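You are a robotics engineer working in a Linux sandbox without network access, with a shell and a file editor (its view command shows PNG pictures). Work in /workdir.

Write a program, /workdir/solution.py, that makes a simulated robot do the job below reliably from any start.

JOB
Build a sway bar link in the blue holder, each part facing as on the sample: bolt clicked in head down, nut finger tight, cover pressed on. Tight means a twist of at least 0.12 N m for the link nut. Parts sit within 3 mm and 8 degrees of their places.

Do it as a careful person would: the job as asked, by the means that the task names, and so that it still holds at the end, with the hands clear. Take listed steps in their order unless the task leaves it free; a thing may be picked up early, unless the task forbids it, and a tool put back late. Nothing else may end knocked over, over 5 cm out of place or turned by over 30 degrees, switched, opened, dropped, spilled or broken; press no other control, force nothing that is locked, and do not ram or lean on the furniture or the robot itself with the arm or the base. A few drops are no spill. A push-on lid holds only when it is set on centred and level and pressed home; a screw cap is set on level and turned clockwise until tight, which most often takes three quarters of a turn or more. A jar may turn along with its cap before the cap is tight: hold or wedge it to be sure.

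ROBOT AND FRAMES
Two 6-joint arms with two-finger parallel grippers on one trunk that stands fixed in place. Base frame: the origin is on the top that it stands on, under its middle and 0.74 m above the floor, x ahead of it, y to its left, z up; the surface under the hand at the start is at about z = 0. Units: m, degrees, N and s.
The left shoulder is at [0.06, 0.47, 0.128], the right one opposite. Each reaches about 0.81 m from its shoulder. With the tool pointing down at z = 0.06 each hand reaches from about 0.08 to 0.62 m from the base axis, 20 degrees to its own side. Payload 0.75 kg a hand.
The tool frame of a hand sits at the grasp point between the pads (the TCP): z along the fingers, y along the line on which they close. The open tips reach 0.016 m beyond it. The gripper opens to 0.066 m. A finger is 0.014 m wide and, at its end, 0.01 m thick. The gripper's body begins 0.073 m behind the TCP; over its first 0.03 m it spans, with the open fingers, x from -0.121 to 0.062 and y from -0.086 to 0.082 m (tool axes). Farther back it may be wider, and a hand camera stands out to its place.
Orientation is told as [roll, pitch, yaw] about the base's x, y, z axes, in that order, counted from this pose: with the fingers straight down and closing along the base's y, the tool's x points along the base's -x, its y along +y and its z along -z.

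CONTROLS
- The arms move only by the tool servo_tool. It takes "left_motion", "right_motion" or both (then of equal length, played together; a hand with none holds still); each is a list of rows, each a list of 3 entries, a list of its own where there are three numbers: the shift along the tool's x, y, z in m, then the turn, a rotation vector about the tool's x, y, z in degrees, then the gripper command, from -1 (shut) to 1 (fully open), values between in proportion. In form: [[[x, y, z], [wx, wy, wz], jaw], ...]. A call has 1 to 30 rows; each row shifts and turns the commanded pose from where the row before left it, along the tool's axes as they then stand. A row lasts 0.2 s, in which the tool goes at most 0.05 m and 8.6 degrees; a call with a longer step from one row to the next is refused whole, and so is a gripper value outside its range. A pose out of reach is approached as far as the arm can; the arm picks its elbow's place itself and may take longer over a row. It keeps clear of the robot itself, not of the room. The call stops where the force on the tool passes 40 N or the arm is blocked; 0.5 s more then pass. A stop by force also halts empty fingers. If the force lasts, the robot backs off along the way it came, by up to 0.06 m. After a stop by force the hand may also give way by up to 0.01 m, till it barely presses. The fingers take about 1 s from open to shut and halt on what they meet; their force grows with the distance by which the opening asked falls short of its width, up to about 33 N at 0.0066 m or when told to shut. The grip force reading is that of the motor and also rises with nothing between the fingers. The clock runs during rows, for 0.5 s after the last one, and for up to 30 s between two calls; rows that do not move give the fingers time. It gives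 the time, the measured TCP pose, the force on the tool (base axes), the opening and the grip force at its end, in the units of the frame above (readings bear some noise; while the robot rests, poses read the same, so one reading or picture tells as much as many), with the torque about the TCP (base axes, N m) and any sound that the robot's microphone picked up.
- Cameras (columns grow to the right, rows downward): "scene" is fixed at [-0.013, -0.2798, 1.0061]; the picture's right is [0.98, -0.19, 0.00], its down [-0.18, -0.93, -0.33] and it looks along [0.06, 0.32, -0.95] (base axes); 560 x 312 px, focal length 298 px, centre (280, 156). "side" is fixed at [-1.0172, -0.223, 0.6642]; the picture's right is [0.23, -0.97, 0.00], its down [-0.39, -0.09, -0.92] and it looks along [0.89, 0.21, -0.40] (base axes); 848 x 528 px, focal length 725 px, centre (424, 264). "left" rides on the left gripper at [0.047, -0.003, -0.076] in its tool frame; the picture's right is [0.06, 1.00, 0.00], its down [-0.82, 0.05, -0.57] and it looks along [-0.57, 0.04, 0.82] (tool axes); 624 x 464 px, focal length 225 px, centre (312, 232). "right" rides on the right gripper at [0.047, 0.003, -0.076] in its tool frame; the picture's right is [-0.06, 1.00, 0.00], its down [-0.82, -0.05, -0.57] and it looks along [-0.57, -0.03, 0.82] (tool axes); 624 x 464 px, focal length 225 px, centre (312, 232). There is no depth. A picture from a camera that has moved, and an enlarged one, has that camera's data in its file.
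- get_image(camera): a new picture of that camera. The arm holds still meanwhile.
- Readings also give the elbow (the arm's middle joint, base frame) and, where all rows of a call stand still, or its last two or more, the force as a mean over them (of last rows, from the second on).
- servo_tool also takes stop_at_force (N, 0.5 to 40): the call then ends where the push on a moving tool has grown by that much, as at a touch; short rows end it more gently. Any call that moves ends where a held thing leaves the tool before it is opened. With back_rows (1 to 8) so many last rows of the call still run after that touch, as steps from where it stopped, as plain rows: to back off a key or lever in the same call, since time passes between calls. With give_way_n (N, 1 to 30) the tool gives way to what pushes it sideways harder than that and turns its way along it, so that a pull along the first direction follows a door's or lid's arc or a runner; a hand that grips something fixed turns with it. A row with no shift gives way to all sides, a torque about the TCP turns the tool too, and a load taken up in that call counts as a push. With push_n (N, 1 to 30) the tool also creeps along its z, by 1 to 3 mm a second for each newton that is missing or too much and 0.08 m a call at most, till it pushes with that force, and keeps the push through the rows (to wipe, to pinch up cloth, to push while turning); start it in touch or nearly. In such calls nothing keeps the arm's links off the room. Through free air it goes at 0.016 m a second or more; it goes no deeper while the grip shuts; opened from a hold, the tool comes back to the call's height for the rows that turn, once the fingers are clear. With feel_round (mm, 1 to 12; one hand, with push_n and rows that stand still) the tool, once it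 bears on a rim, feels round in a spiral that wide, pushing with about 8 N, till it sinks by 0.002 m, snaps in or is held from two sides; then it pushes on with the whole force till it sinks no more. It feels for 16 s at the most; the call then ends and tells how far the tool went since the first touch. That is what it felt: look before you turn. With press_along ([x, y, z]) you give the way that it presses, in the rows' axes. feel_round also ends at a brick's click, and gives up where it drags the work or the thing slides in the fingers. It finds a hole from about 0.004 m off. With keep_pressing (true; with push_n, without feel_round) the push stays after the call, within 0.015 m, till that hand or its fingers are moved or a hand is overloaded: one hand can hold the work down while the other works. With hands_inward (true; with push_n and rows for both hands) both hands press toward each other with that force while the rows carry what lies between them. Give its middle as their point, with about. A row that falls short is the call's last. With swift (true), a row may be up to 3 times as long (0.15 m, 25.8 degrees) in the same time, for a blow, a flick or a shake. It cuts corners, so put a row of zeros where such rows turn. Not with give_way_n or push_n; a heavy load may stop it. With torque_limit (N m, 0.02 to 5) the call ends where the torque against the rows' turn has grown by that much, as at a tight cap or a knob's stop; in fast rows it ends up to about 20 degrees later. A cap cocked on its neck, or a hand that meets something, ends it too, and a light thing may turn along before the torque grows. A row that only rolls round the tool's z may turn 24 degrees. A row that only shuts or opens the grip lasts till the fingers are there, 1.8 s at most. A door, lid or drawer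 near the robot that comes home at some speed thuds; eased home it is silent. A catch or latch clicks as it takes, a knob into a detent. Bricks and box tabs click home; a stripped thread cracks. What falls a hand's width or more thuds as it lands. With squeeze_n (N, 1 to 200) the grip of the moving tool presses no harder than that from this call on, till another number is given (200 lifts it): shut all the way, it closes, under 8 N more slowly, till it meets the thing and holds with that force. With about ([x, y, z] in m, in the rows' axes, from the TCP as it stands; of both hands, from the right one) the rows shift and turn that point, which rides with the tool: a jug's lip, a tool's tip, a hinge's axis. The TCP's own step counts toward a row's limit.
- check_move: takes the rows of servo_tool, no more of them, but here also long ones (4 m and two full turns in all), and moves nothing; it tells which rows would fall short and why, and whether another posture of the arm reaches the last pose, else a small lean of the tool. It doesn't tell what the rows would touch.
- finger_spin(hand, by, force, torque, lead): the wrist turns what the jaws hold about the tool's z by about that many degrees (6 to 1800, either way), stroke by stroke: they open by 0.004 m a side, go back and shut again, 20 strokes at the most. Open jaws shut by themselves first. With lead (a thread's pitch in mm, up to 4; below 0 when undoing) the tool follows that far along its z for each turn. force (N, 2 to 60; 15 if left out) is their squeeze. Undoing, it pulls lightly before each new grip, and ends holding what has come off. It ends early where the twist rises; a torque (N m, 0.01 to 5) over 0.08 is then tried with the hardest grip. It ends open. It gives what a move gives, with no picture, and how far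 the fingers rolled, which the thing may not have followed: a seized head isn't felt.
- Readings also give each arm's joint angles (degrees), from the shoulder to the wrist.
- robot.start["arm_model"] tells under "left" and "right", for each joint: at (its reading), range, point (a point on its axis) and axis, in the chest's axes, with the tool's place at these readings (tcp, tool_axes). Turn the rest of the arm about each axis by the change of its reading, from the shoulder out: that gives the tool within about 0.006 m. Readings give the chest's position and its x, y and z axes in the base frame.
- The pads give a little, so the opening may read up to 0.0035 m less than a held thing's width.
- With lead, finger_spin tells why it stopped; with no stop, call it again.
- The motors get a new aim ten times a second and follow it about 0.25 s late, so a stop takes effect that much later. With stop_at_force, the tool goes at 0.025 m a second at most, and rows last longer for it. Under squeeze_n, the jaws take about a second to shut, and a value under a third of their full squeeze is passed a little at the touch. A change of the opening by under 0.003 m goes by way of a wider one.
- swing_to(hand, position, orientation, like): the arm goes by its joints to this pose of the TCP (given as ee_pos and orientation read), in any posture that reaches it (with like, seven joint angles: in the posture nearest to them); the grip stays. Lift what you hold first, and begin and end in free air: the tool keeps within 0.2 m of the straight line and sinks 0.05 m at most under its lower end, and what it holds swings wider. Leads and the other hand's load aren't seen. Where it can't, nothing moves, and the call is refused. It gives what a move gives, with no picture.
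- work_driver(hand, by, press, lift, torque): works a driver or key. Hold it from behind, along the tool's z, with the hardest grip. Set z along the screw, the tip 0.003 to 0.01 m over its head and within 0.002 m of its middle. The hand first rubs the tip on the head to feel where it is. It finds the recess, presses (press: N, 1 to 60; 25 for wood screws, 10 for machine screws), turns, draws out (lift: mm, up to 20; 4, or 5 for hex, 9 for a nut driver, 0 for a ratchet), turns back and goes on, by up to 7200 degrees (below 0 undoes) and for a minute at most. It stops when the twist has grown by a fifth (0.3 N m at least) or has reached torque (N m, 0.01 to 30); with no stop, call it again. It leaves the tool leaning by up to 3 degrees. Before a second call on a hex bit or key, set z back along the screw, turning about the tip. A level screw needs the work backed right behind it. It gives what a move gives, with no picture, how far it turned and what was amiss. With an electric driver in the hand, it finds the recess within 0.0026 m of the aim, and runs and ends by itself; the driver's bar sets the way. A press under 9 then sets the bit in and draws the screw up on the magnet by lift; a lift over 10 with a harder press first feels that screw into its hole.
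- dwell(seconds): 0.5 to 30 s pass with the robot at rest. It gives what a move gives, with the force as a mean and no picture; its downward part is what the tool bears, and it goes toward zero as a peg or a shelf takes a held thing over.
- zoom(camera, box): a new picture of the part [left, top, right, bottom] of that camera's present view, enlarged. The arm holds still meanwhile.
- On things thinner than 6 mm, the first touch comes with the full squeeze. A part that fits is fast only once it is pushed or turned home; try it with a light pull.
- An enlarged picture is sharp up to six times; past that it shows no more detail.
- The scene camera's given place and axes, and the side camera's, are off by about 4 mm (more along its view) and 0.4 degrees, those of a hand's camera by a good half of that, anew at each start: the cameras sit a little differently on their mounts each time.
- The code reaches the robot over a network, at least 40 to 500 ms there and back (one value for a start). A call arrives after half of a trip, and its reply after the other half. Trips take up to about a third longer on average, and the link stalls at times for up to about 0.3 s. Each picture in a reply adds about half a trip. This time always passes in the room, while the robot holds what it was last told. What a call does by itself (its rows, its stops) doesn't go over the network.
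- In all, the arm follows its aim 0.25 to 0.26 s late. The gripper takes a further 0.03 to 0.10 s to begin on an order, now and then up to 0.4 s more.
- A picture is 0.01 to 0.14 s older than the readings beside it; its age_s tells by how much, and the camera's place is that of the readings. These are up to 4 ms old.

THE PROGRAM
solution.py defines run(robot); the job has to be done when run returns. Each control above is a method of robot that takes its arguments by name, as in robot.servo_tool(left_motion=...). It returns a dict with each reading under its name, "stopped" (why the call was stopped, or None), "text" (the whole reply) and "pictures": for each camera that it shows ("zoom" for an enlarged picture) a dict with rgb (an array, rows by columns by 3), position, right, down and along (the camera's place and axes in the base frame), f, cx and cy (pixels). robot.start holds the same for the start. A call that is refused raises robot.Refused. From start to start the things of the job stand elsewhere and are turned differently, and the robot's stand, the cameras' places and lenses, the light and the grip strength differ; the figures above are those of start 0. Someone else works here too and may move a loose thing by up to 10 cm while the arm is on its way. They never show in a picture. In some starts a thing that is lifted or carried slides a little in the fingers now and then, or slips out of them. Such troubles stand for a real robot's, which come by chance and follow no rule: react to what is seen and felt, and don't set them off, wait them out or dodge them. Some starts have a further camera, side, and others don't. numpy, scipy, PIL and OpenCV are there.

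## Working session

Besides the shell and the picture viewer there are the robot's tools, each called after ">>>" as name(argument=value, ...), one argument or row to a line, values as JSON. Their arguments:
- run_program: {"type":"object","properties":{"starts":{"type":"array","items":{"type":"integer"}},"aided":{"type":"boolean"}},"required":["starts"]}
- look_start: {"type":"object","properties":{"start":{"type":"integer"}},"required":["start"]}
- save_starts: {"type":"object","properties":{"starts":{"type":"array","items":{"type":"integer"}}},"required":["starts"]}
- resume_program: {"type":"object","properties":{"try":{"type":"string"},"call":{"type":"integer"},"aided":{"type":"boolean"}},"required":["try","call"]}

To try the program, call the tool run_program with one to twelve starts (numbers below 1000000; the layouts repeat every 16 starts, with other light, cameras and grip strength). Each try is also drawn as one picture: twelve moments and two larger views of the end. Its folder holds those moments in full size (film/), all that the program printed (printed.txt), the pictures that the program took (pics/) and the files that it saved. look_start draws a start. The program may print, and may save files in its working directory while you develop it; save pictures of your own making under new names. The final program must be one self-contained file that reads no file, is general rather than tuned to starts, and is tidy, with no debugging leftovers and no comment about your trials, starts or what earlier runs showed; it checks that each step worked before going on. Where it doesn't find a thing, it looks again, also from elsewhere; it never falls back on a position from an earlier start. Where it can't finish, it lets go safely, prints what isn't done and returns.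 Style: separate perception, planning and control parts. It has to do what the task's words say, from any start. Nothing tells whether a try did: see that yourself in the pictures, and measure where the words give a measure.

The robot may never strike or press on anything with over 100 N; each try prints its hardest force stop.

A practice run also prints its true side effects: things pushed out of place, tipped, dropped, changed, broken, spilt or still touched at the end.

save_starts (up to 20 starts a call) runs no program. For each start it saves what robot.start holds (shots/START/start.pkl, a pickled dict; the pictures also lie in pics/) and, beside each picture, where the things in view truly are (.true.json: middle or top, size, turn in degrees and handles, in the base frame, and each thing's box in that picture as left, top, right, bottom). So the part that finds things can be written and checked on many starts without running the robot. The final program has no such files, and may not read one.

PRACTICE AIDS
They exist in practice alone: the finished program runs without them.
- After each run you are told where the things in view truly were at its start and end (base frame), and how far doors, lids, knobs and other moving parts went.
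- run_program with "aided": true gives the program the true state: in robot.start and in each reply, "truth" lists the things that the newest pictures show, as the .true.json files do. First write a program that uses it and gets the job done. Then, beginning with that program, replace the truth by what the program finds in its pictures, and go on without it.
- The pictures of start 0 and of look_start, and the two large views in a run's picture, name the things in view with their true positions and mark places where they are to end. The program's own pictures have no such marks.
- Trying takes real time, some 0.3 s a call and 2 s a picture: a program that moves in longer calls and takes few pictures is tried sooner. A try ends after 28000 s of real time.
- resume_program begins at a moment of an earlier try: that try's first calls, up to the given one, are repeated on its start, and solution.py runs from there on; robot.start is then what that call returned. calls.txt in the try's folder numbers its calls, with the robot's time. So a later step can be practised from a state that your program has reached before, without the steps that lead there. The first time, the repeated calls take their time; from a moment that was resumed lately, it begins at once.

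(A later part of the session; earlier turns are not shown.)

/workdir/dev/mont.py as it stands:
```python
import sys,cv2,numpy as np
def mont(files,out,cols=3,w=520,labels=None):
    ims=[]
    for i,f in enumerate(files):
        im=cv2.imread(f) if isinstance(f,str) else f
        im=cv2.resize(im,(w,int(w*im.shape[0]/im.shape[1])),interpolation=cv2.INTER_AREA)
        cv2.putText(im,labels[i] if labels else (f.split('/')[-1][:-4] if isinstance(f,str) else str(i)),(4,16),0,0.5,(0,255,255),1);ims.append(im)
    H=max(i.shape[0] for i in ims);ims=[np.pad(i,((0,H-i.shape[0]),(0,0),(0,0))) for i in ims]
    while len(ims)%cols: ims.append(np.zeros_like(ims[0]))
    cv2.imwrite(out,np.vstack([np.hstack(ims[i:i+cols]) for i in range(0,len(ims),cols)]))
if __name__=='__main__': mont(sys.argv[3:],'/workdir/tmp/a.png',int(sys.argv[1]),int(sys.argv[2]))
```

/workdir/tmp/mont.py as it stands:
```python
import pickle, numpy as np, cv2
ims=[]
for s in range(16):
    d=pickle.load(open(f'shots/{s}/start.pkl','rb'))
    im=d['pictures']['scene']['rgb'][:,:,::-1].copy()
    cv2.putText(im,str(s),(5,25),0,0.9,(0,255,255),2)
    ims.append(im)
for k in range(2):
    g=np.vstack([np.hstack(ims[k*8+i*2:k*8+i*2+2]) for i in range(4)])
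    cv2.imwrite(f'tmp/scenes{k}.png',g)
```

```bash
cd /workdir; cat src/k_hand.py src/l_rig.py src/m_skills.py; cat dev/xlib.py dev/mk.sh dev/x4.py dev/x8.py dev/x10.py
```

```text
# ======================================================================
# Control: one arm
# ======================================================================

FULL_WIDTH = 0.066
SHOULDER_ONLY = np.eye(6)[1]


class Hand:
    """Moves one arm by true poses, allowing for the lag that weight and friction leave in its joints."""

    def __init__(self, robot, side, calibration):
        self.robot, self.side, self.calibration = robot, side, calibration
        self.jaw, self.load, self.sounds, self.drift = 1.0, None, [], np.zeros(6)
        self.note(robot.start)
        self.aim = self.q + self.lag(self.q, 0)

    def note(self, reply):
        self.reply = reply
        self.q = joints_for(self.side, told_pose(reply, self.side))
        self.width = float(reply[self.side + "_width"])
        self.sounds += [line[6:].strip() for line in reply["text"].splitlines() if line.startswith("heard:")]
        self.force = np.array(reply[self.side + "_force"], float)
        if 'heard:' in reply['text']: note('HEARD', self.sounds[-1])
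        return reply

    @property
    def pose(self):
        return self.calibration.tool(self.side, self.q)

    @property
    def true_joints(self):
        return self.q + self.calibration.slip(self.side)

    def read_joints(self, pose):
        q = joints_for(self.side, pose)
        if q is None:
            raise Stuck(f"a pose lies beyond the {self.side} arm's reach")
        return q - self.calibration.slip(self.side)

    @staticmethod
    def play(q):
        """Half the range of commands over which friction holds each joint."""
        return np.array([0.12, 0.8 + 0.6 * np.sin(q[1] + UPPER_ARM_BEND), 0.25, 0.15, 0.2, 0.15]) * DEG

    def lag(self, q, way):
        """Command less reading at which each joint slips forward (way 1), slips back (-1) or holds best (0)."""
        play = self.play(q)
        return self.drift + way * play - np.array([0, play[1] + 0.15 * DEG, 0.3 * DEG, 0, 0, 0])

    def holding(self):
        """The ways that keep each joint safely at rest for the least change of its command."""
        play = self.play(self.q)
        safe = np.maximum(1 - 0.7 * DEG / play, 0)
        return np.clip((self.aim - self.q - self.lag(self.q, 0)) / play, -safe, safe)

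    def learn_drift(self, before, way):
        """After a move in free air, correct the lag by where the joints came to rest."""
        play, strain = self.play(self.q), self.aim - self.q - self.lag(self.q, 0)
        slipped = ((self.q - before) * way > 0.06 * DEG) & (np.abs(way) == 1)
        self.drift = self.drift + 0.7 * (strain - np.where(slipped, way * play, np.clip(strain, -play, play)))

    def send(self, rows, **options):
        return self.note(self.robot.servo_tool(**{self.side + "_motion": rows}, **options))

    def drive(self, aims, step=0.04, rest=0, **options):
        """Take the commanded joints through the aims; returns why the move was stopped, if it was."""
        joints = [self.aim]
        for aim in aims:
            last = joints[-1]
            move = tool_at(self.side, aim).minus(tool_at(self.side, last))
            count = max(stride(last, aim) / step, norm(move[:3]) / step, norm(move[3:]) / (7 * DEG),
                        np.abs(aim - last).max() / (7 * DEG))
            joints += list(np.linspace(last, aim, int(count) + 2)[1:])
        joints += [joints[-1]] * rest
        while len(joints) > 1:
            poses = [tool_at(self.side, q) for q in joints[:31]]
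            moves = [a.inv * b for a, b in zip(poses, poses[1:])]
            reply = self.send([[m.p.tolist(), (rotvec(m.R) / DEG).tolist(), self.jaw] for m in moves], **options)
            if reply["stopped"]:
                note('STOPPED', reply['text'])
                self.aim = self.q
                return reply["stopped"]
            joints = joints[len(moves):]
            self.aim = joints[0]
        return None

    def anchor(self):
        """In free air, set the commanded pose to a known one."""
        self.drift = np.zeros(6)
        self.aim = self.q + self.lag(self.q, 0)
        pose = tool_at(self.side, self.aim)
        angles = Rotation.from_matrix(pose.R @ DOWN).as_euler("xyz", degrees=True)
        self.note(self.robot.swing_to(hand=self.side, position=pose.p.tolist(), orientation=angles.tolist(),
                                      like=[float(a) for a in self.reply[self.side + "_joint angles"]]))

    def through(self, joints, step, free=True):
        """Go through postures as they are read, each joint led by the lag that its way of turning calls for."""
        aims, way = [], None
        for a, b in zip(joints, joints[1:]):
            last, way = way, np.clip((b - a) * LEVERS / (0.1 * stride(a, b) + 1e-9), -1, 1)
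            if last is None or np.abs(way - last).max() > 0.7:
                aims.append(a + self.lag(a, way))
            aims.append(b + self.lag(b, way))
        stopped = self.drive(aims, step)
        if free and not stopped:
            self.learn_drift(joints[-2], way)
        return stopped

    def follow(self, path):
        """Go along true joint waypoints."""
        return self.through([q - self.calibration.slip(self.side) for q in path], 0.04)

    def slide(self, goal, step=0.01, free=True):
        """Go straight to a pose."""
        start = self.pose
        shares = np.linspace(0, 1, int(norm(goal.p - start.p) / 0.015) + 2)
        return self.through([self.read_joints(start.toward(goal, share)) for share in shares], step, free)

    def open(self, width, rest=1, **options):
        self.jaw = float(np.clip(2 * width / FULL_WIDTH - 1, -1, 1))
        return self.drive([], rest=rest, **options)

    def nudge(self, turn, rest=0):
        """Slowly turn some joints and hold the others; returns the way that each was led."""
        way = np.where(turn != 0, np.sign(turn), self.holding())
        self.drive([self.q + turn + self.lag(self.q, way)], 0.004, rest)
        return way

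    def relax(self):
        """Command what keeps every joint where it is."""
        self.nudge(np.zeros(6))

    def raised(self, goal, height, point=(0, 0, 0)):
        """The pose from which the shoulder alone lowers a point of the tool by a height into the goal."""
        q = self.read_joints(goal) + self.calibration.slip(self.side)
        return tool_at(self.side, q + SHOULDER_ONLY * height / joint_slope(self.side, q, point)[2, 1])

    def sink(self, depth, point=(0, 0, 0)):
        """Lower a point of the tool by the shoulder alone; what stops it is pressed by about 1 N for each mm left."""
        self.nudge(-SHOULDER_ONLY * depth / joint_slope(self.side, self.true_joints, point)[2, 1], rest=1)

    def settle(self, goal, point=(0, 0, 0), within=0.5 * MM, slack=2 * MM, tries=14):
        """Nudge single joints until a point of the tool is at its place in the goal, or within slack of it on the
        shoulder's arc. Returns whether it is."""
        target = self.read_joints(goal)
        for attempt in range(tries):
            miss, ease = goal(point) - self.pose(point), 1 + attempt / tries
            slope = joint_slope(self.side, self.true_joints, point)
            turn = np.zeros(6)
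            turn[[1, 3, 4]] = np.linalg.solve(slope[:, [1, 3, 4]], miss)
            lean = angle_between(tool_at(self.side, self.true_joints + turn).axis, goal.axis)
            aside = norm(slope[:2, 3:5] @ turn[3:5])
            spin = (goal.minus(self.pose)[3:]) @ goal.axis
            if aside < within * ease and abs(miss[2]) < slack * ease and lean < 1.5 * DEG * ease and abs(spin) < 2 * DEG:
                note('settled', attempt, miss * 1000, round(aside * 1000, 2), goal.minus(self.pose)[3:] / DEG)
                return True
            if lean > 1.3 * DEG * ease:
                turn = target - self.q
            turn[5] = spin * (abs(spin) > 1.2 * DEG)
            worth = np.abs(turn) * np.r_[np.linalg.norm(slope, axis=0)[:5], 1]
            turn *= worth > np.array([within, 0.7 * slack, within, 0.5 * within, 0.5 * within, 0])
            before = self.q
            self.learn_drift(before, self.nudge(turn))
            if getattr(self, 'verbose', 0): note('   nudge', miss * 1000, turn / DEG, (self.q - before) / DEG, self.drift / DEG)
        note('UNSETTLED', (goal(point) - self.pose(point)) * 1000, goal.minus(self.pose)[3:] / DEG)
        return False


# ======================================================================
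# Control: moving about and looking
# ======================================================================

WORK_AREA = np.array([(x, y, z) for x in (-0.15, 0.40) for y in (-0.42, 0.42) for z in (0, 0.05)])
CALIBRATION_LOOKS = [(None, 0, 0, 0.28), (None, 80, 0, 0.23), (None, -80, 0, 0.23), (None, 0, -20, 0.24),
                     (None, 0, 35, 0.22), ("holder", -50, 0, 0.2), ("holder", 60, 0, 0.12)]


class Rig:
    """The robot with what it knows: it moves its hands clear of things, and looks."""

    def __init__(self, robot):
        self.robot = robot
        self.calibration = Calibration(robot.start)
        self.hands = {side: Hand(robot, side, self.calibration) for side in SIDES}
        self.eyes = Eyes(robot, self.calibration, self.hands)
        self.scene = Scene(self.calibration)
        self.planner = Planner(self.scene, self.hands)

    def travel(self, hand, goal, berth=20 * MM, but=()):
        stopped = hand.follow(self.planner.route(hand, goal, berth, but))
        if stopped:
            raise Stuck(f"the {hand.side} arm was stopped on its way: {stopped}")

    def park(self, hand):
        if norm(hand.pose.p - PARKED[hand.side].p) > 0.05:
            self.travel(hand, PARKED[hand.side])

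    def draw_back(self):
        """Take both hands up and out of the scene camera's view, before anything is known of the table."""
        for side, hand in self.hands.items():
            tucked = joints_for(side, Pose(grip_axes(hand.q[0]), flat(SHOULDER[side]) + 0.33 * heading(hand.q[0]) + 0.3 * UP))
            hand.follow([hand.true_joints, tucked, joints_for(side, PARKED[side])])
            hand.anchor()

    def hiders(self, hand=None, but=()):
        """Tests for what the parts and the hand's load hide."""
        things = [(part.kind.shape, part.pose) for part in self.scene.stack + self.scene.parts if part not in but]
        if hand and hand.load and hand.load not in but:
            things.append((hand.load.kind.shape, hand.pose * hand.load.pose))
        return [hidden_by(*thing) for thing in things]

    def sight_fingertips(self, hand):
        """Learn how the camera sits on the hand."""
        shape = fingertips(FULL_WIDTH)
        view = self.eyes.at(hand.side, corners(shape, hand.pose), 12 * MM)
        view.blind[:] = False
        tool = self.calibration.tool(hand.side, view.q)
        fit = locate(view, shape, tool, spread(8 * MM, 0.05 * DEG, 0.5 * DEG, view.pose.axis), 8 * MM,
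                     shakes=depth_shakes(view, tool, 0.015))
        note('tips', hand.side, round(fit.score, 2))
        return fit.score > 0.4 and self.calibration.learn(view, fit)

    def sight_fixture(self, hand, name):
        """Learn from a fixture where the hand truly is."""
        shape, pose = FIXTURES[name], self.scene.fixture(name)
        doubt = self.calibration.doubt(self.eyes.lens(hand.side), name)
        view = self.eyes.at(hand.side, corners(shape, pose), 2.5 * doubt + 4 * MM)
        view.blind |= silhouette(view, POLE, Pose())
        hiders = self.hiders(hand) if doubt < 3 * MM else ()
        shakes = depth_shakes(view, pose) + (turn_shakes(2.5 * DEG) + depth_shakes(view, pose) if doubt > 3 * MM else [])
        fit = locate(view, shape, pose, spread(30 * MM, 5 * DEG), 3 * doubt + 3 * MM, hiders, shakes=shakes)
        taken = fit.score > 0.35 and self.calibration.learn(view, fit, name)
        note('fixture', hand.side, name, 'doubt %.1f score %.2f' % (doubt / MM, fit.score), taken, self.calibration.last[0], self.calibration.last[1] * np.repeat([1000, 1 / DEG], 3))
        return taken

    def calibrate(self, hand):
        side = hand.side
        self.sight_fingertips(hand)
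        board = min(self.scene.fixtures - {"holder"}, key=lambda name: norm(self.scene.fixture(name).p - SHOULDER[side]))
        for k, (name, turn, pitch, distance) in enumerate(CALIBRATION_LOOKS):
            name, berth = name or board, (25 if k == 0 else 20) * MM
            pose = self.planner.lookout(side, self.scene.fixture(name).p, turn * DEG, pitch * DEG, distance, berth)
            if pose:
                self.travel(hand, pose, berth)
                self.sight_fixture(hand, name)
                if k == 2:
                    self.sight_fingertips(hand)


# ======================================================================
# Control: taking parts
# ======================================================================

class Handling:
    """Picks parts up and sets them down."""

    def __init__(self, rig):
        self.rig, self.scene, self.eyes, self.planner = rig, rig.scene, rig.eyes, rig.planner

    def refit(self, hand, part, reach):
        """Fit a waiting part in an enlarged picture, near where it is believed to be."""
        kind = part.kind
        target = part.pose * Pose(None, (0, 0, 0.07)) if kind is BOLT else part.pose
        shape = BOLT_END if kind is BOLT else kind.shape
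        view = self.eyes.at(hand.side, corners(shape, target), reach + 3 * MM)
        tilt = 1 * DEG if kind is BOLT else 4 * DEG
        prior = spread((5 * MM, 5 * MM, 1.5 * MM), tilt, 20 * DEG, target.axis)
        starts = [target * Pose(rot_z(a * DEG)) for a in ((0, 20, 40) if kind is NUT else (0,))]
        fit = max((locate(view, shape, start, prior, reach, keep=2) for start in starts), key=lambda fit: fit.score)
        pose = fit.pose * target.inv * part.pose
        note('refit', kind.name, round(fit.score, 2), pose.minus(part.pose) * np.repeat([1000, 1 / DEG], 3), pose.p * 1000)
        part.pose = pose
        return fit

    def take(self, grasp):
        hand, part = self.rig.hands[grasp.side], grasp.part
        hand.open(grasp.opening, rest=0)
        self.rig.travel(hand, grasp.backed(HOVER))
        self.refit(hand, part, 8 * MM)
        above = grasp.bite + (part.kind.half - grasp.along) + 4 * MM
        hand.slide(grasp.backed(above))
        hand.settle(grasp.backed(above), grasp.pinch, 1.0 * MM)
        self.refit(hand, part, 3 * MM)
        hand.slide(grasp.tool)
        hand.settle(grasp.tool, grasp.pinch, 0.7 * MM, 0.8 * MM)
        hand.load = Part(part.kind, hand.pose.inv * part.pose, 0.0)
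        hand.open(0, rest=3)
        note('gripped', hand.width * 1000, hand.reply[hand.side + '_gripper_force'], hand.pose.minus(grasp.tool)[:3] * 1000)
        self.scene.forget(part)
        hand.slide(hand.pose.moved(35 * MM * UP))
        note('lifted', hand.width * 1000, hand.force)

    def check_load(self, hand, view=None):
        load = hand.load
        pose = hand.pose * load.pose
        view = view or self.eyes.at(hand.side, corners(load.kind.shape, pose), 6 * MM)
        tool = self.rig.calibration.tool(hand.side, view.q)
        pose = tool * load.pose
        fit = locate(view, load.kind.shape, pose, spread(3 * MM, 5 * DEG, 20 * DEG, pose.axis), 4 * MM)
        new = tool.inv * fit.pose
        note('load', round(fit.score, 2), new.minus(load.pose) * np.repeat([1000, 1 / DEG], 3), new.p * 1000, new.axis / DEG)
        load.pose = new
        return fit


import time,pickle,os,sys,traceback,io
np.set_printoptions(precision=2,suppress=True,linewidth=200)
class Log:
    def __init__(s,robot): s.r=robot;s.L=[];s.start=robot.start;s.Refused=robot.Refused;s.n=0;s.tag=None;s.truth=robot.start.get('truth');s.clock=0
    def __getattr__(s,n):
        def f(**k):
            t=time.time();s.n+=1
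            try: r=getattr(s.r,n)(**k)
            except s.Refused as e: note('REFUSED',n,e);raise
            e={kk:v for kk,v in r.items() if kk!='pictures'}
            e['cams']={c:{kk:v for kk,v in p.items() if kk!='rgb'} for c,p in r.get('pictures',{}).items()}
            for c,p in r.get('pictures',{}).items(): cv2.imwrite('im_%04d.png'%s.n,p['rgb'][:,:,::-1])
            if r.get('truth'): s.truth=r['truth']
            s.clock=r.get('clock',s.clock)
            s.L.append(dict(n=s.n,fn=n,args=k,r=e,wall=time.time()-t,t0=t,tag=s.tag))
            return r
        return f
    def save(s): pickle.dump(s.L,open('log.pkl','wb'))
LOG=None
def note(*a):
    with open('notes.txt','a') as f: print('[%d]'%(LOG.n if LOG else 0),*a,file=f)
def _named(): return {k:v for k,v in globals().items() if isinstance(v,(Kind,Shape,type)) and (not isinstance(v,type) or v.__module__==__name__)}
class _P(pickle.Pickler):
    def persistent_id(s,o):
        if o is LOG: return 'LOG'
        if isinstance(o,(Kind,Shape,type)):
            for k,v in _named().items():
                if v is o: return k
class _U(pickle.Unpickler):
    def persistent_load(s,k): return globals()[k]
def checkpoint(obj,tag=''):
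    def slim(v): v.blurred={}
    for v in getattr(obj,'rig',obj).eyes.lenses.values(): slim(v)
    with open('ck_%04d.pkl'%LOG.n,'wb') as f: _P(f).dump(obj)
    note('CHECKPOINT',tag,'t=%.0f'%LOG.clock);LOG.save()
def restore(run,n):
    if LOG: LOG.n=n
    return _U(open('/workdir/runs/%s/ck_%04d.pkl'%(run,n),'rb')).load()
def run(robot):
    global LOG
    LOG=L=Log(robot)
    try: main(L)
    except Exception: note(traceback.format_exc());print(traceback.format_exc()[-500:])
    finally: L.save()
#!/bin/bash
cd /workdir/dev; (echo "import os;os.environ['OPENBLAS_NUM_THREADS']='1'"; cat ../src/*.py xlib.py $@) > ../solution.py; python3 -m pyflakes ../solution.py 2>/dev/null | grep -v 'imported but' ; python3 -c "import ast;ast.parse(open('../solution.py').read())"
def main(robot):
    rig=Rig(robot);rig.draw_back();sc=rig.scene
    v=rig.eyes.mosaic('scene',WORK_AREA,0.75*MM)
    cv2.imwrite('mosaic.png',v.rgb[:,:,::-1]);pickle.dump(dict(f=v.f,cx=v.centre[0],cy=v.centre[1],position=v.told.p,right=v.told.R[:,0],down=v.told.R[:,1],along=v.told.R[:,2]),open('mosaic.pkl','wb'))
    sc.note_fixtures(v);sc.note_surroundings(v);sc.expect_pegged_parts();note(sc.fixtures)
    for h in rig.hands.values():
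        rig.calibrate(h);rig.park(h)
        c=rig.calibration;note(c.slip(h.side)/DEG,c.mounts[h.side].value*np.repeat([1000,1/DEG],3))
    rig.calibration.adopt(v);sc.expect_pegged_parts();sc.note_parts(v)
    for p in sc.parts: note(p.kind.name,p.pose.p*1000,p.peg)
    note({k:sc.fixture(k).p*1000 for k in sc.fixtures})
    checkpoint(rig,'calibrated')
def fit_bolt(rig,h):
    load=h.load;pose=h.pose*load.pose
    v=rig.eyes.at(h.side,corners(BOLT.shape,pose),6*MM)
    prior=spread(2*MM,2*DEG,20*DEG,pose.axis)
    f=max((locate(v,BOLT.shape,pose*Pose(rot_z(a*DEG)),prior,3*MM,keep=1) for a in (0,20,40)),key=lambda f:f.score)
    v=rig.eyes.at(h.side,f.pose([(0,0,-0.079)]),16*MM)
    prior=prior+f.information
    a=f.pose.axis;P=np.eye(6);P[3:,3:]-=np.outer(a,a);prior=P@prior@P+spread(1,10,20*DEG,a)
    gs=[fit_edges(v,BOLT.shape,f.pose*Pose(rot_z(a*DEG)),prior) for a in (0,-20,20)];g=max(gs,key=lambda f:f.score)
    new=h.pose.inv*g.pose
    note('bolt',round(f.score,2),[round(x.score,2) for x in gs],'head',new([0,0,-.082])*1000,'tip',new([0,0,.082])*1000,'spin',wrap(new.yaw,60*DEG)/DEG)
    load.pose=new
def st(h,tag):
    head=h.pose*h.load.pose if h.load else h.pose
    note(tag,'head',(head([0,0,-.082])-HP.p)*1000,'F',h.force,'w %.1f'%(h.width*1000),h.reply['stopped'],'|',h.reply['text'][:0],[l for l in h.reply['text'].split('\n') if 'sound' in l.lower() or 'click' in l.lower() or 'hear' in l.lower()])
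def main(robot):
    global HP
    rig=restore('012_start29',61);sc=rig.scene;H=Handling(rig);h=rig.hands['left']
    fit_bolt(rig,h)
    def goal(k,up): return sc.fixture('holder')*Pose(rot_z((30+60*k)*DEG),(0,0,BOLT_SEAT+BOLT.half+up))*h.load.pose.inv
    sp=rig.planner.space('left',h.width,None)
    opts=[(sp.gap([goal(k,0),goal(k,.025)]),k) for k in range(6)];note(opts,[sp.reach(goal(k,0)) for k in range(6)])
    k=min((k for g,k in opts if g>0.015),key=lambda k:abs(sp.reach(goal(k,0))[5]))
    rig.travel(h,goal(k,0.025),12*MM)
    rig.sight_fixture(h,'holder');fit_bolt(rig,h);HP=sc.fixture('holder')
    pt=h.load.pose([0,0,-.082])
    h.slide(goal(k,0.010));h.settle(goal(k,0.010),pt,0.5*MM)
    rig.sight_fixture(h,'holder');fit_bolt(rig,h);HP=sc.fixture('holder');pt=h.load.pose([0,0,-.082])
    h.settle(goal(k,0.0085),pt,0.3*MM);st(h,'above');note(h.reply['text'])
    checkpoint(rig,'above')
    for F in (2,2,4,4,6,8,10,12,15,18,22,26):
        h.push(-F*UP,pt);st(h,'push %d'%F)
        if F in(4,12,26): rig.eyes.at('scene',[HP.p+0.03*UP],0.02)
    note(h.reply['text'])
    checkpoint(rig,'pushed')
    for F in (0,3,6): h.push(F*UP,pt);st(h,'pull %d'%F)
    h.rest();h.open(0.03,rest=3);st(h,'open');h.load=None
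    rig.eyes.at('left',[HP.p+0.03*UP,HP.p+0.19*UP],0.02)
    h.slide(h.pose.moved(0.03*UP))
    rig.eyes.at('left',[HP.p+0.03*UP,HP.p+0.19*UP],0.02)
    checkpoint(rig,'bolt in')
import re
def heard(h): return [l for l in h.reply['text'].split('\n') if not re.match(r'(left|right|chest|clock)',l)]
def st(h,tag,pt=(0,0,0)):
    note(tag,(h.pose(pt)-HP.p)*1000,'F',h.force,'w %.1f'%(h.width*1000),'t %.1f'%LOG.clock,h.reply['stopped'],heard(h))
def see_tip(rig,h,tip,sz=3*MM):
    pose=Pose(None,tip-0.012*UP);v=rig.eyes.at(h.side,corners(BOLT_END,pose),5*MM)
    f=locate(v,BOLT_END,pose,spread((3*MM,3*MM,sz),1*DEG,20*DEG),4*MM,rig.hiders(h,rig.scene.stack[:1]),keep=2)
    new=f.pose([0,0,0.012]);note('tip',round(f.score,2),f.count,(new-HP.p)*1000,f.pose.axis/DEG,'ray',unit(new-v.pose.p));return new,v.pose.p
def mount(rig,H,h,facing,seat):
    sc=rig.scene;tip=HP.p+BOLT_TOP*UP;yaw=waist_toward(h.side,tip);half=h.load.kind.half
    def goal(up,off=0):
        R=grip_axes(yaw);a=R@h.load.pose.axis;R=turn_onto(a*np.sign(a[2]),UP)@R
        return Pose(R,tip+(up+half)*UP-off*R[:,0]-R@h.load.pose.p)
    def swung(T,a):
        W=Pose(None,(0,0,-HAND_LENGTH));return T*W*Pose(rot_y(-a*DEG))*W.inv
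    rig.travel(h,swung(goal(0.006,0.015),6),10*MM);H.check_load(h);t1,e1=see_tip(rig,h,tip);tip=t1
    h.slide(swung(goal(0.006),5));t2,e2=see_tip(rig,h,tip)
    A=[np.eye(3)-np.outer(unit(t-e),unit(t-e)) for t,e in((t1,e1),(t2,e2))];t3=np.linalg.solve(A[0]+A[1],A[0]@t1+A[1]@t2);note('triangulated',(t3-HP.p)*1000)
    tip=(t1+t2)/2
    pt=h.load.pose.p+h.load.pose.axis*np.sign(h.load.pose.axis[2])*half
    hover=h.raised(goal(0),0.0045,pt)
    h.slide(h.raised(goal(0),0.007,pt));h.settle(hover,pt,0.35*MM);st(h,'above',pt)
    for k in range(3):
        h.sink(max(h.pose(pt)[2]-tip[2],0)+0.007,pt);st(h,'sink',pt)
        if h.pose(pt)[2]<tip[2]-0.009: break
    H.check_load(h)
    assert h.pose(pt)[2]<tip[2]-0.007
    low=max(seat+0.005-half-BOLT_TOP,-0.063-pt[2])
    for z in np.linspace(h.pose(pt)[2]-tip[2],low,4)[1:]: h.slide(goal(z),free=False);st(h,'down',pt)
    kind=h.load.kind;h.open(0.05,rest=3);st(h,'open',pt);h.load=None
    h.slide(Pose(h.pose.R,goal0:=np.r_[h.pose.p[:2],BOLT_TOP+0.025]));st(h,'up')
    pose=Pose(FLIPPED if facing<0 else None,HP.p+seat*UP);v=rig.eyes.at(h.side,corners(kind.shape,pose),0.015)
    f=locate(v,kind.shape,pose,spread((1*MM,1*MM,4*MM),3*DEG,20*DEG),4*MM,rig.hiders(h),keep=2);note('seated',round(f.score,2),(f.pose.p-pose.p)*1000,f.pose.axis/DEG)
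    sc.stack.append(Part(kind,pose,1*MM));checkpoint(rig,'mounted '+kind.name)
def main(robot):
    global HP
    rig=restore('016_start29',95);sc=rig.scene;H=Handling(rig);h=rig.hands['left'];HP=sc.fixture('holder')
    for x in rig.hands.values(): x.sounds=[];x.verbose=1;x.drift=np.zeros(6)
    for kind,peg,facing,seat in ((WASHER,('bolt board',1),1,32.9),(BUSHING,None,1,41.2),(BUSHING,('bolt board',0),-1,61.2),(WASHER,('bolt board',2),-1,69.5)):
        w=max([p for p in sc.waiting(kind) if p.peg==peg],key=lambda p:p.pose.p[1])
        if peg is None: w.pose=Pose(None,np.r_[w.pose.p[:2],0.01])
        g=rig.planner.grasps('left',w,UP,(10*DEG,))[0];note(g.cost,g.gap,g.tool.p,g.tool.yaw/DEG)
        H.take(g);H.check_load(h);checkpoint(rig,'held')
        mount(rig,H,h,facing,seat*MM)
```

View /workdir/start0/pics/000_scene.png

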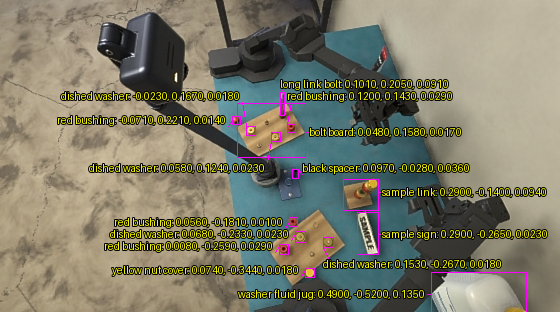

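```bash
cd /workdir; ls runs; ls runs/016_start29 | head -50; cat dev/vl.py dev/ed.py; cat runs/019_start29/notes.txt | cut -c1-220 | tail -80
```

```text
002_start0
003_start0
004_start0
004_start13
004_start7
005_start0
005_start7
006_start16
006_start17
006_start18
006_start19
006_start20
006_start21
006_start22
006_start23
006_start24
006_start25
006_start26
006_start27
007_start29
007_start32
008_start29
009_start29
010_start29
010_start32
011_start29
011_start32
012_start29
013_start29
014_start29
015_start29
016_start29
017_start29
018_start29
019_start29
020_start29
021_start29
calls.txt
ck_0095.pkl
ck_0107.pkl
film
film.png
im_0095.png
im_0097.png
im_0100.png
im_0107.png
im_0109.png
im_0110.png
im_0112.png
im_0117.png
log.pkl
notes.txt
pics
printed.txt
solution.py
import pickle,glob,sys,json,time
import os
for _f in sorted(os.listdir('/workdir/src')):
    if _f.endswith('.py'): exec(compile(open('/workdir/src/'+_f).read(),_f,'exec'))
from mont import mont
np.set_printoptions(precision=2,suppress=True,linewidth=200)
_L={}
def log(run):
    if run not in _L: _L[run]={e['n']:e for e in pickle.load(open(f'/workdir/runs/{run}/log.pkl','rb'))}
    return _L[run]
def view(run,n):
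    c=dict(list(log(run)[n]['r']['cams'].values())[0]);c['rgb']=cv2.imread(f'/workdir/runs/{run}/im_{n:04d}.png')[:,:,::-1]
    return View(c,log(run)[n]['args']['camera'])
def draw(v,items,k=2,crop=True,hiders=()):
    im=cv2.resize(v.rgb[:,:,::-1],None,fx=k,fy=k,interpolation=cv2.INTER_CUBIC);U=[]
    for sh,po in items:
        P,uv,n=visible_edges(v,sh,po,hiders);U.append(uv)
        for u in uv: cv2.circle(im,tuple(int(round((x*k-0.5)*16)) for x in u),14,(0,255,0),-1,cv2.LINE_AA,4)
    if crop and len(np.vstack(U)):
        U=np.vstack(U)*k;c=(U.min(0)+U.max(0))/2;r=max((U.max(0)-U.min(0)).max()*0.58,30)
        im=cv2.getRectSubPix(im,(int(2*r),int(2*r)),tuple(map(float,c)))
    return im
def shapefit(make,x0,obs,free,prior=None,sc=(5,3,2,1.5,1.2,1.2)):
    """obs: list of [view,pose]; make(dict)->Shape"""
    x=dict(x0)
    for s in sc:
        sh=make(x);Js=[];n=len(free);rows=[]
        for i,o in enumerate(obs):
            v,po=o[:2];P,uv,nr=visible_edges(v,sh,po,spacing=3);f,w=find_edges(v,uv,nr,s)
            J=np.zeros((len(P),n+6*len(obs)));J[:,n+6*i:n+6*i+6]=edge_jacobian(v,P,nr,po.p)
            for j,k in enumerate(free):
                y=dict(x);y[k]+=0.02;P2,uv2,n2=visible_edges(v,make(y),po,spacing=3)
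                from scipy.spatial import cKDTree
                d,ix=cKDTree(np.c_[P2,n2*0.002]).query(np.c_[P,nr*0.002])
                dd=((uv2[ix]-uv)*(nr+n2[ix])/2).sum(1)/0.02;dd[d>0.0006]=0;dd[np.abs(dd)>2*v.f/v.pose.inv(po.p)[2]*MM]=0;J[:,j]=dd
            rows.append((J,f,w))
        J,f,w=(np.concatenate(z) for z in zip(*rows));st=np.zeros(J.shape[1])
        pr=np.diag(np.r_[np.ones(n)*3,np.tile([1e3,1e3,1e3,100,100,100],len(obs))])
        for _ in range(8):
            W=w/(1+((f-J@st)/(0.6*s))**2)**2;H=J.T@(J*W[:,None])+pr;st=np.linalg.solve(H,J.T@(W*f))
        for j,k in enumerate(free): x[k]+=st[j]
        for i,o in enumerate(obs): o[1]=o[1].nudged(st[n+6*i:n+6*i+6])
    sd=np.sqrt(np.diag(np.linalg.inv(H)))[:n]
    print({k:(round(float(x[k]),2),round(float(s),2)) for k,s in zip(free,sd)},'score',np.mean(w*np.exp(-0.5*(f-J@st)**2)))
    return x
def heat(v,po,rmax,z0,z1,st=0.1,rmin=3):
    a=np.linspace(0,2*np.pi,90,endpoint=False);rs=np.arange(rmin,rmax,st);zs=np.arange(z0,z1,st)
    b=cv2.GaussianBlur(v.tone,(0,0),0.8);gx,gy=(cv2.Sobel(b,cv2.CV_32F,*d)/8 for d in ((1,0),(0,1)));g=np.sqrt((gx**2+gy**2).sum(2));g=(g/(g+0.3)).astype(np.float32)
    H=[]
    for z in zs:
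        P=np.stack([rs[:,None]*np.cos(a),rs[:,None]*np.sin(a),np.full((len(rs),len(a)),z)],-1)*MM
        uv=(v.pixels(po(P))-0.5).astype(np.float32);H.append(cv2.remap(g,uv[...,0],uv[...,1],cv2.INTER_LINEAR).mean(1))
    H=np.array(H);pk=np.argwhere(H==cv2.dilate(H,np.ones((9,7))));pk=pk[np.argsort(-H[pk[:,0],pk[:,1]])][:10]
    return H,[(round(float(rs[j]),2),round(float(zs[i]),2),round(float(H[i,j]),2)) for i,j in pk]
def pv(run,n):
    c=json.load(open(f'/workdir/runs/{run}/pics/{n}.json'));c['rgb']=cv2.imread(f'/workdir/runs/{run}/pics/{n}.png')[:,:,::-1];return View(c)
def truth(s):
    T={}
    for f in glob.glob(f'/workdir/shots/{s%16}/pics/*.true.json'):
        for t in json.load(open(f))['things']: T[(t['name'],tuple(t['centre']))]=t
    return list(T.values())

def start(s): return pickle.load(open(f'/workdir/shots/{s}/start.pkl','rb'))
def tboards(s):
    o={}
    for t in truth(s):
        if t['name']=='bolt board': o['bolt board']=Pose(rot_z(t['yaw']*DEG),t['centre'][:2]+[0])
        if t['name']=='link nut':
            R=rot_z((t['yaw']+180)*DEG);o['nut board']=Pose(R,flat(t['centre'])-R@np.array([-0.03,0.065,0]))
    return o
def mosaic(run):
    c=pickle.load(open(f'/workdir/runs/{run}/mosaic.pkl','rb'));c['rgb']=cv2.imread(f'/workdir/runs/{run}/mosaic.png')[:,:,::-1];v=View(c,'scene');v.blind=v.rgb.max(2)==0;return v
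def note(*a): print(*a)
_src=open('/workdir/dev/xlib.py').read()
exec(_src[_src.index('def _named'):_src.index('def checkpoint')]);LOG=None
def restore(run,n): return _U(open('/workdir/runs/%s/ck_%04d.pkl'%(run,n),'rb')).load()
def sub(f,a,b,n=1):
    f='/workdir/src/'+f;s=open(f).read();assert a in s,(f,a);assert n==0 or s.count(a)==n,(f,a,s.count(a));open(f,'w').write(s.replace(a,b))
def redef(f,start,new,end=None):
    """replace from the line starting with `start` up to the next def/class at the same or lower indent"""
    import re
    f='/workdir/src/'+f;s=open(f).read();assert s.count(start)==1,(f,start,s.count(start));i=s.index(start);ind=len(start)-len(start.lstrip())
    m=re.search(r'\n\n+(?= {0,%d}\S)'%ind,s[i:]);j=i+m.start()+1 if m else len(s)
    open(f,'w').write(s[:i]+new.lstrip('\n')+s[j:])
[95] 0.6627296054872212 0.006428379142162632 [0.23 0.13 0.03] 120.00000000000001
[97] refit washer 0.67 [-0.34 -0.49  4.09 -0.09  0.12 -0.  ] [231.95 130.79  26.59]
[99]    nudge [-2.96 -1.19 -0.82] [ 0.    0.    0.   -1.21  0.   -0.  ] [ 0.13  0.06  0.02 -1.4  -0.25  0.42] [ 0.3   0.19  0.27  0.13 -0.39  0.15]
[99] settled 1 [-0.79  0.73 -0.51] 1.0 [ 0.75 -0.7  -0.39]
[100] refit washer 0.64 [ 0.18 -0.45 -0.87  0.06  0.04 -0.  ] [232.13 130.35  25.72]
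[102]    nudge [-1.54 -0.03 -0.09] [ 0.   -0.    0.   -0.56  0.18 -0.  ] [-0.04  0.    0.07 -0.86  0.08 -0.1 ] [ 0.25  0.18  0.28  0.08 -0.2   0.12]
[103]    nudge [0.99 0.4  0.32] [ 0.   -0.    0.    0.42 -0.    0.  ] [0.08 0.01 0.01 0.57 0.11 0.16] [ 0.25  0.18  0.28 -0.02 -0.2   0.12]
[104]    nudge [-0.58 -0.96  0.51] [ 0.   -0.    0.   -0.38 -0.13 -0.  ] [-0.05 -0.04 -0.03 -0.3  -0.35 -0.12] [ 0.25  0.18  0.28 -0.07 -0.05  0.12]
[105]    nudge [-0.27  0.93 -0.09] [ 0.   -0.    0.    0.    0.27  0.  ] [ 0.1   0.03  0.01 -0.06  0.06  0.24] [ 0.25  0.18  0.28 -0.07  0.1   0.06]
[105] settled 4 [-0.56  0.41  0.21] 0.78 [ 0.26 -0.09 -0.13]
[106] gripped 32.0 33.1 [-0.32  0.84 -0.72]
[107] lifted 32.0 [-0.1 -1.6 -8.9]
[108] load 0.63 [-1.51  0.31  0.21 -0.32 -0.31  0.06] [ 1.08  0.03 10.58] [ -9.88  -0.37 -56.44]
[108] CHECKPOINT held t=216
[110] load 0.63 [ 0.03 -0.02 -0.03  0.07  0.18 -0.01] [ 1.11  0.01 10.56] [-10.06  -0.3  -56.41]
[111] tip 0.51 356 [ -0.07   0.24 187.23] [-0.33  1.41 57.28] ray [ 0.05 -0.34 -0.94]
[113] tip 0.53 331 [ -0.04  -0.07 187.04] [ 0.2  -0.37 57.29] ray [ 0.06 -0.49 -0.87]
[113] triangulated [ -0.12   0.6  188.23]
[115]    nudge [-0.63 -1.23 -2.88] [ 0.    0.33  0.   -0.21 -0.21 -0.  ] [-0.01  0.04  0.39 -0.1  -0.73  0.01] [ 0.15 -0.18  0.49 -0.15 -0.18  0.06]
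[116]    nudge [-0.41  0.35 -0.69] [ 0.    0.    0.   -0.1   0.13 -0.  ] [-0.03  0.03 -0.02  0.    0.19 -0.03] [ 0.15 -0.18  0.49 -0.22 -0.22  0.06]
[116] settled 2 [-0.11 -0.2  -0.39] 0.19 [0.07 0.05 0.08]
[116] above [ -0.01   0.81 192.02] F [ 1.3 -7.5  2.9] w 32.0 t 233.1 None []
[117] sink [ -0.26   0.71 179.69] F [-2.  15.6 -2.7] w 32.0 t 235.2 None []
[118] sink [ -0.58   0.94 169.79] F [-3.  21.4 -6.5] w 32.0 t 236.8 None []
[119] load 0.53 [ 0.06 -0.   -0.07  0.    0.26 -0.  ] [ 1.17  0.01 10.49] [-10.31  -0.3  -56.36]
[120] down [ -0.47   0.8  149.9 ] F [  2.9 -21.3   4.7] w 32.0 t 240.3 None []
[121] down [ -0.66   0.89 129.01] F [  0.4 -10.8   4.1] w 32.0 t 242.4 None []
[122] down [ -0.97   1.4  110.11] F [-0.2 -2.   5.8] w 32.0 t 244.4 None []
[123] open [ -0.87   1.4  109.71] F [0.5 0.3 0.4] w 49.6 t 246.6 None []
[124] up [ -1.17   2.61 210.29] F [-2.  20.2 -7.8] w 49.6 t 251.1 None []
[125] seated 0.73 [-1.19  2.06  8.51] [ 0.38  0.32 57.29]
[125] CHECKPOINT mounted washer t=251
[125] 0.5869192731654085 0.001943571389150382 [0.26 0.01 0.02] 120.00000000000001
[127] refit bushing 0.52 [-1.94  0.56  5.34 -0.68  0.03  0.  ] [254.66   6.75  15.34]
[129]    nudge [-0.66  0.66  1.12] [ 0.   -0.    0.   -0.    0.31  0.  ] [ 0.09  0.07  0.04 -0.12  0.37  0.15] [ 0.29  0.02  0.34 -0.22 -0.46  0.27]
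[130]    nudge [-0.43 -1.12  2.22] [ 0.   -0.25  0.   -0.27 -0.    0.  ] [ 0.05 -0.01 -0.06 -0.45  0.1   0.  ] [ 0.29 -0.15  0.34 -0.09 -0.46  0.27]
[130] settled 2 [ 0.44 -0.8   1.92] 0.57 [-0.18 -0.68 -0.41]
[131] refit bushing 0.54 [ 0.09 -0.36 -0.55  0.31 -0.4  -0.01] [254.75   6.39  14.79]
[133]    nudge [-0.42 -0.95 -0.71] [ 0.    0.1   0.   -0.25 -0.25  0.  ] [ 0.08  0.04 -0.01 -0.24 -0.16  0.22] [ 0.2   0.03  0.34  0.09 -0.51  0.13]
[134]    nudge [-0.59 -0.41 -0.51] [ 0.    0.    0.   -0.24 -0.    0.  ] [ 0.04  0.01  0.03 -0.13 -0.05  0.12] [ 0.2   0.03  0.34  0.02 -0.51  0.13]
[134] settled 2 [-0.58 -0.41 -0.31] 0.73 [ 0.33 -0.38  0.  ]
[135] gripped 27.7 33.1 [ 1.14 -0.34  0.41]
[136] lifted 27.7 [ 0.2 -1.1 -8.5]
[137] load 0.58 [-0.    0.73  1.33  0.31  0.35 -0.06] [ 1.99  0.03 11.35] [ -9.9   -0.31 -56.43]
[137] CHECKPOINT held t=274
[139] load 0.58 [-0.    0.01  0.07  0.2   0.1  -0.03] [ 1.98  0.04 11.42] [-10.    -0.11 -56.42]
[140] tip 0.5 357 [ -0.22   0.27 187.4 ] [-0.25  1.45 57.28] ray [ 0.04 -0.31 -0.95]
[142] tip 0.54 338 [  0.09   0.22 186.82] [ 0.17 -0.1  57.3 ] ray [ 0.08 -0.43 -0.9 ]
[142] triangulated [ -0.05   0.12 186.76]
[144]    nudge [ 1.43 -0.57 -3.41] [ 0.    0.38  0.    0.35 -0.08 -0.  ] [-0.03  0.42 -0.16  0.59 -0.15  0.03] [ 0.11 -0.37  0.48 -0.33 -0.32  0.18]
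[145]    nudge [-0.68  0.77 -0.62] [ 0.    0.    0.   -0.15  0.24 -0.  ] [-0.02  0.08 -0.07 -0.4   0.58 -0.  ] [ 0.11 -0.37  0.48 -0.15 -0.57  0.18]
[146]    nudge [ 1.29 -0.94  0.09] [ 0.    0.    0.    0.3  -0.28 -0.  ] [-0.    0.03 -0.12  0.1  -0.11 -0.01] [ 0.11 -0.37  0.48 -0.01 -0.69  0.18]
[147]    nudge [ 0.84 -0.17 -0.41] [ 0.    0.    0.    0.21 -0.05 -0.  ] [-0.02 -0.01 -0.25  0.21 -0.24 -0.03] [ 0.11 -0.37  0.48 -0.01 -0.56  0.18]
[148]    nudge [ 0.05  1.41 -2.12] [ 0.    0.2   0.    0.05  0.43 -0.  ] [-0.    0.25 -0.28  0.29  0.53 -0.01] [ 0.11 -0.41  0.5  -0.18 -0.63  0.18]
[149]    nudge [-0.94  0.41 -1.12] [ 0.    0.    0.   -0.23  0.17 -0.  ] [-0.04  0.05 -0.05 -0.01  0.1   0.06] [ 0.11 -0.41  0.5  -0.33 -0.59  0.18]
[150]    nudge [-0.53  0.27 -0.92] [ 0.    0.    0.   -0.13  0.11 -0.  ] [-0.04 -0.01 -0.01  0.01  0.02 -0.03] [ 0.11 -0.41  0.5  -0.43 -0.52  0.18]
[150] settled 7 [-0.23  0.27 -1.02] 0.46 [-0.29  0.9   0.29]
[150] above [  0.11   0.49 192.62] F [ 1.2  7.2 -4.2] w 27.7 t 295.4 None []
[151] sink [ -1.27  -0.64 188.92] F [-2.8 18.1 -0.6] w 27.7 t 297.6 None []
[152] sink [ -1.07  -0.5  188.61] F [-1.5 22.8 -0.4] w 27.7 t 299.0 None []
[153] sink [ -0.73  -0.5  188.42] F [-0.6 10.2  7.5] w 27.7 t 300.3 None []
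[154] load 0.58 [-0.02 -0.03 -0.01 -0.06  0.04  0.01] [ 1.96  0.01 11.41] [-10.05  -0.17 -56.41]
[154] Traceback (most recent call last):
  File "solution.py", line 1789, in run
    try: main(L)
         ~~~~^^^
  File "solution.py", line 1835, in main
    mount(rig,H,h,facing,seat*MM)
    ~~~~~^^^^^^^^^^^^^^^^^^^^^^^^
  File "solution.py", line 1818, in mount
    assert h.pose(pt)[2]<tip[2]-0.007
           ^^^^^^^^^^^^^^^^^^^^^^^^^^
AssertionError
```

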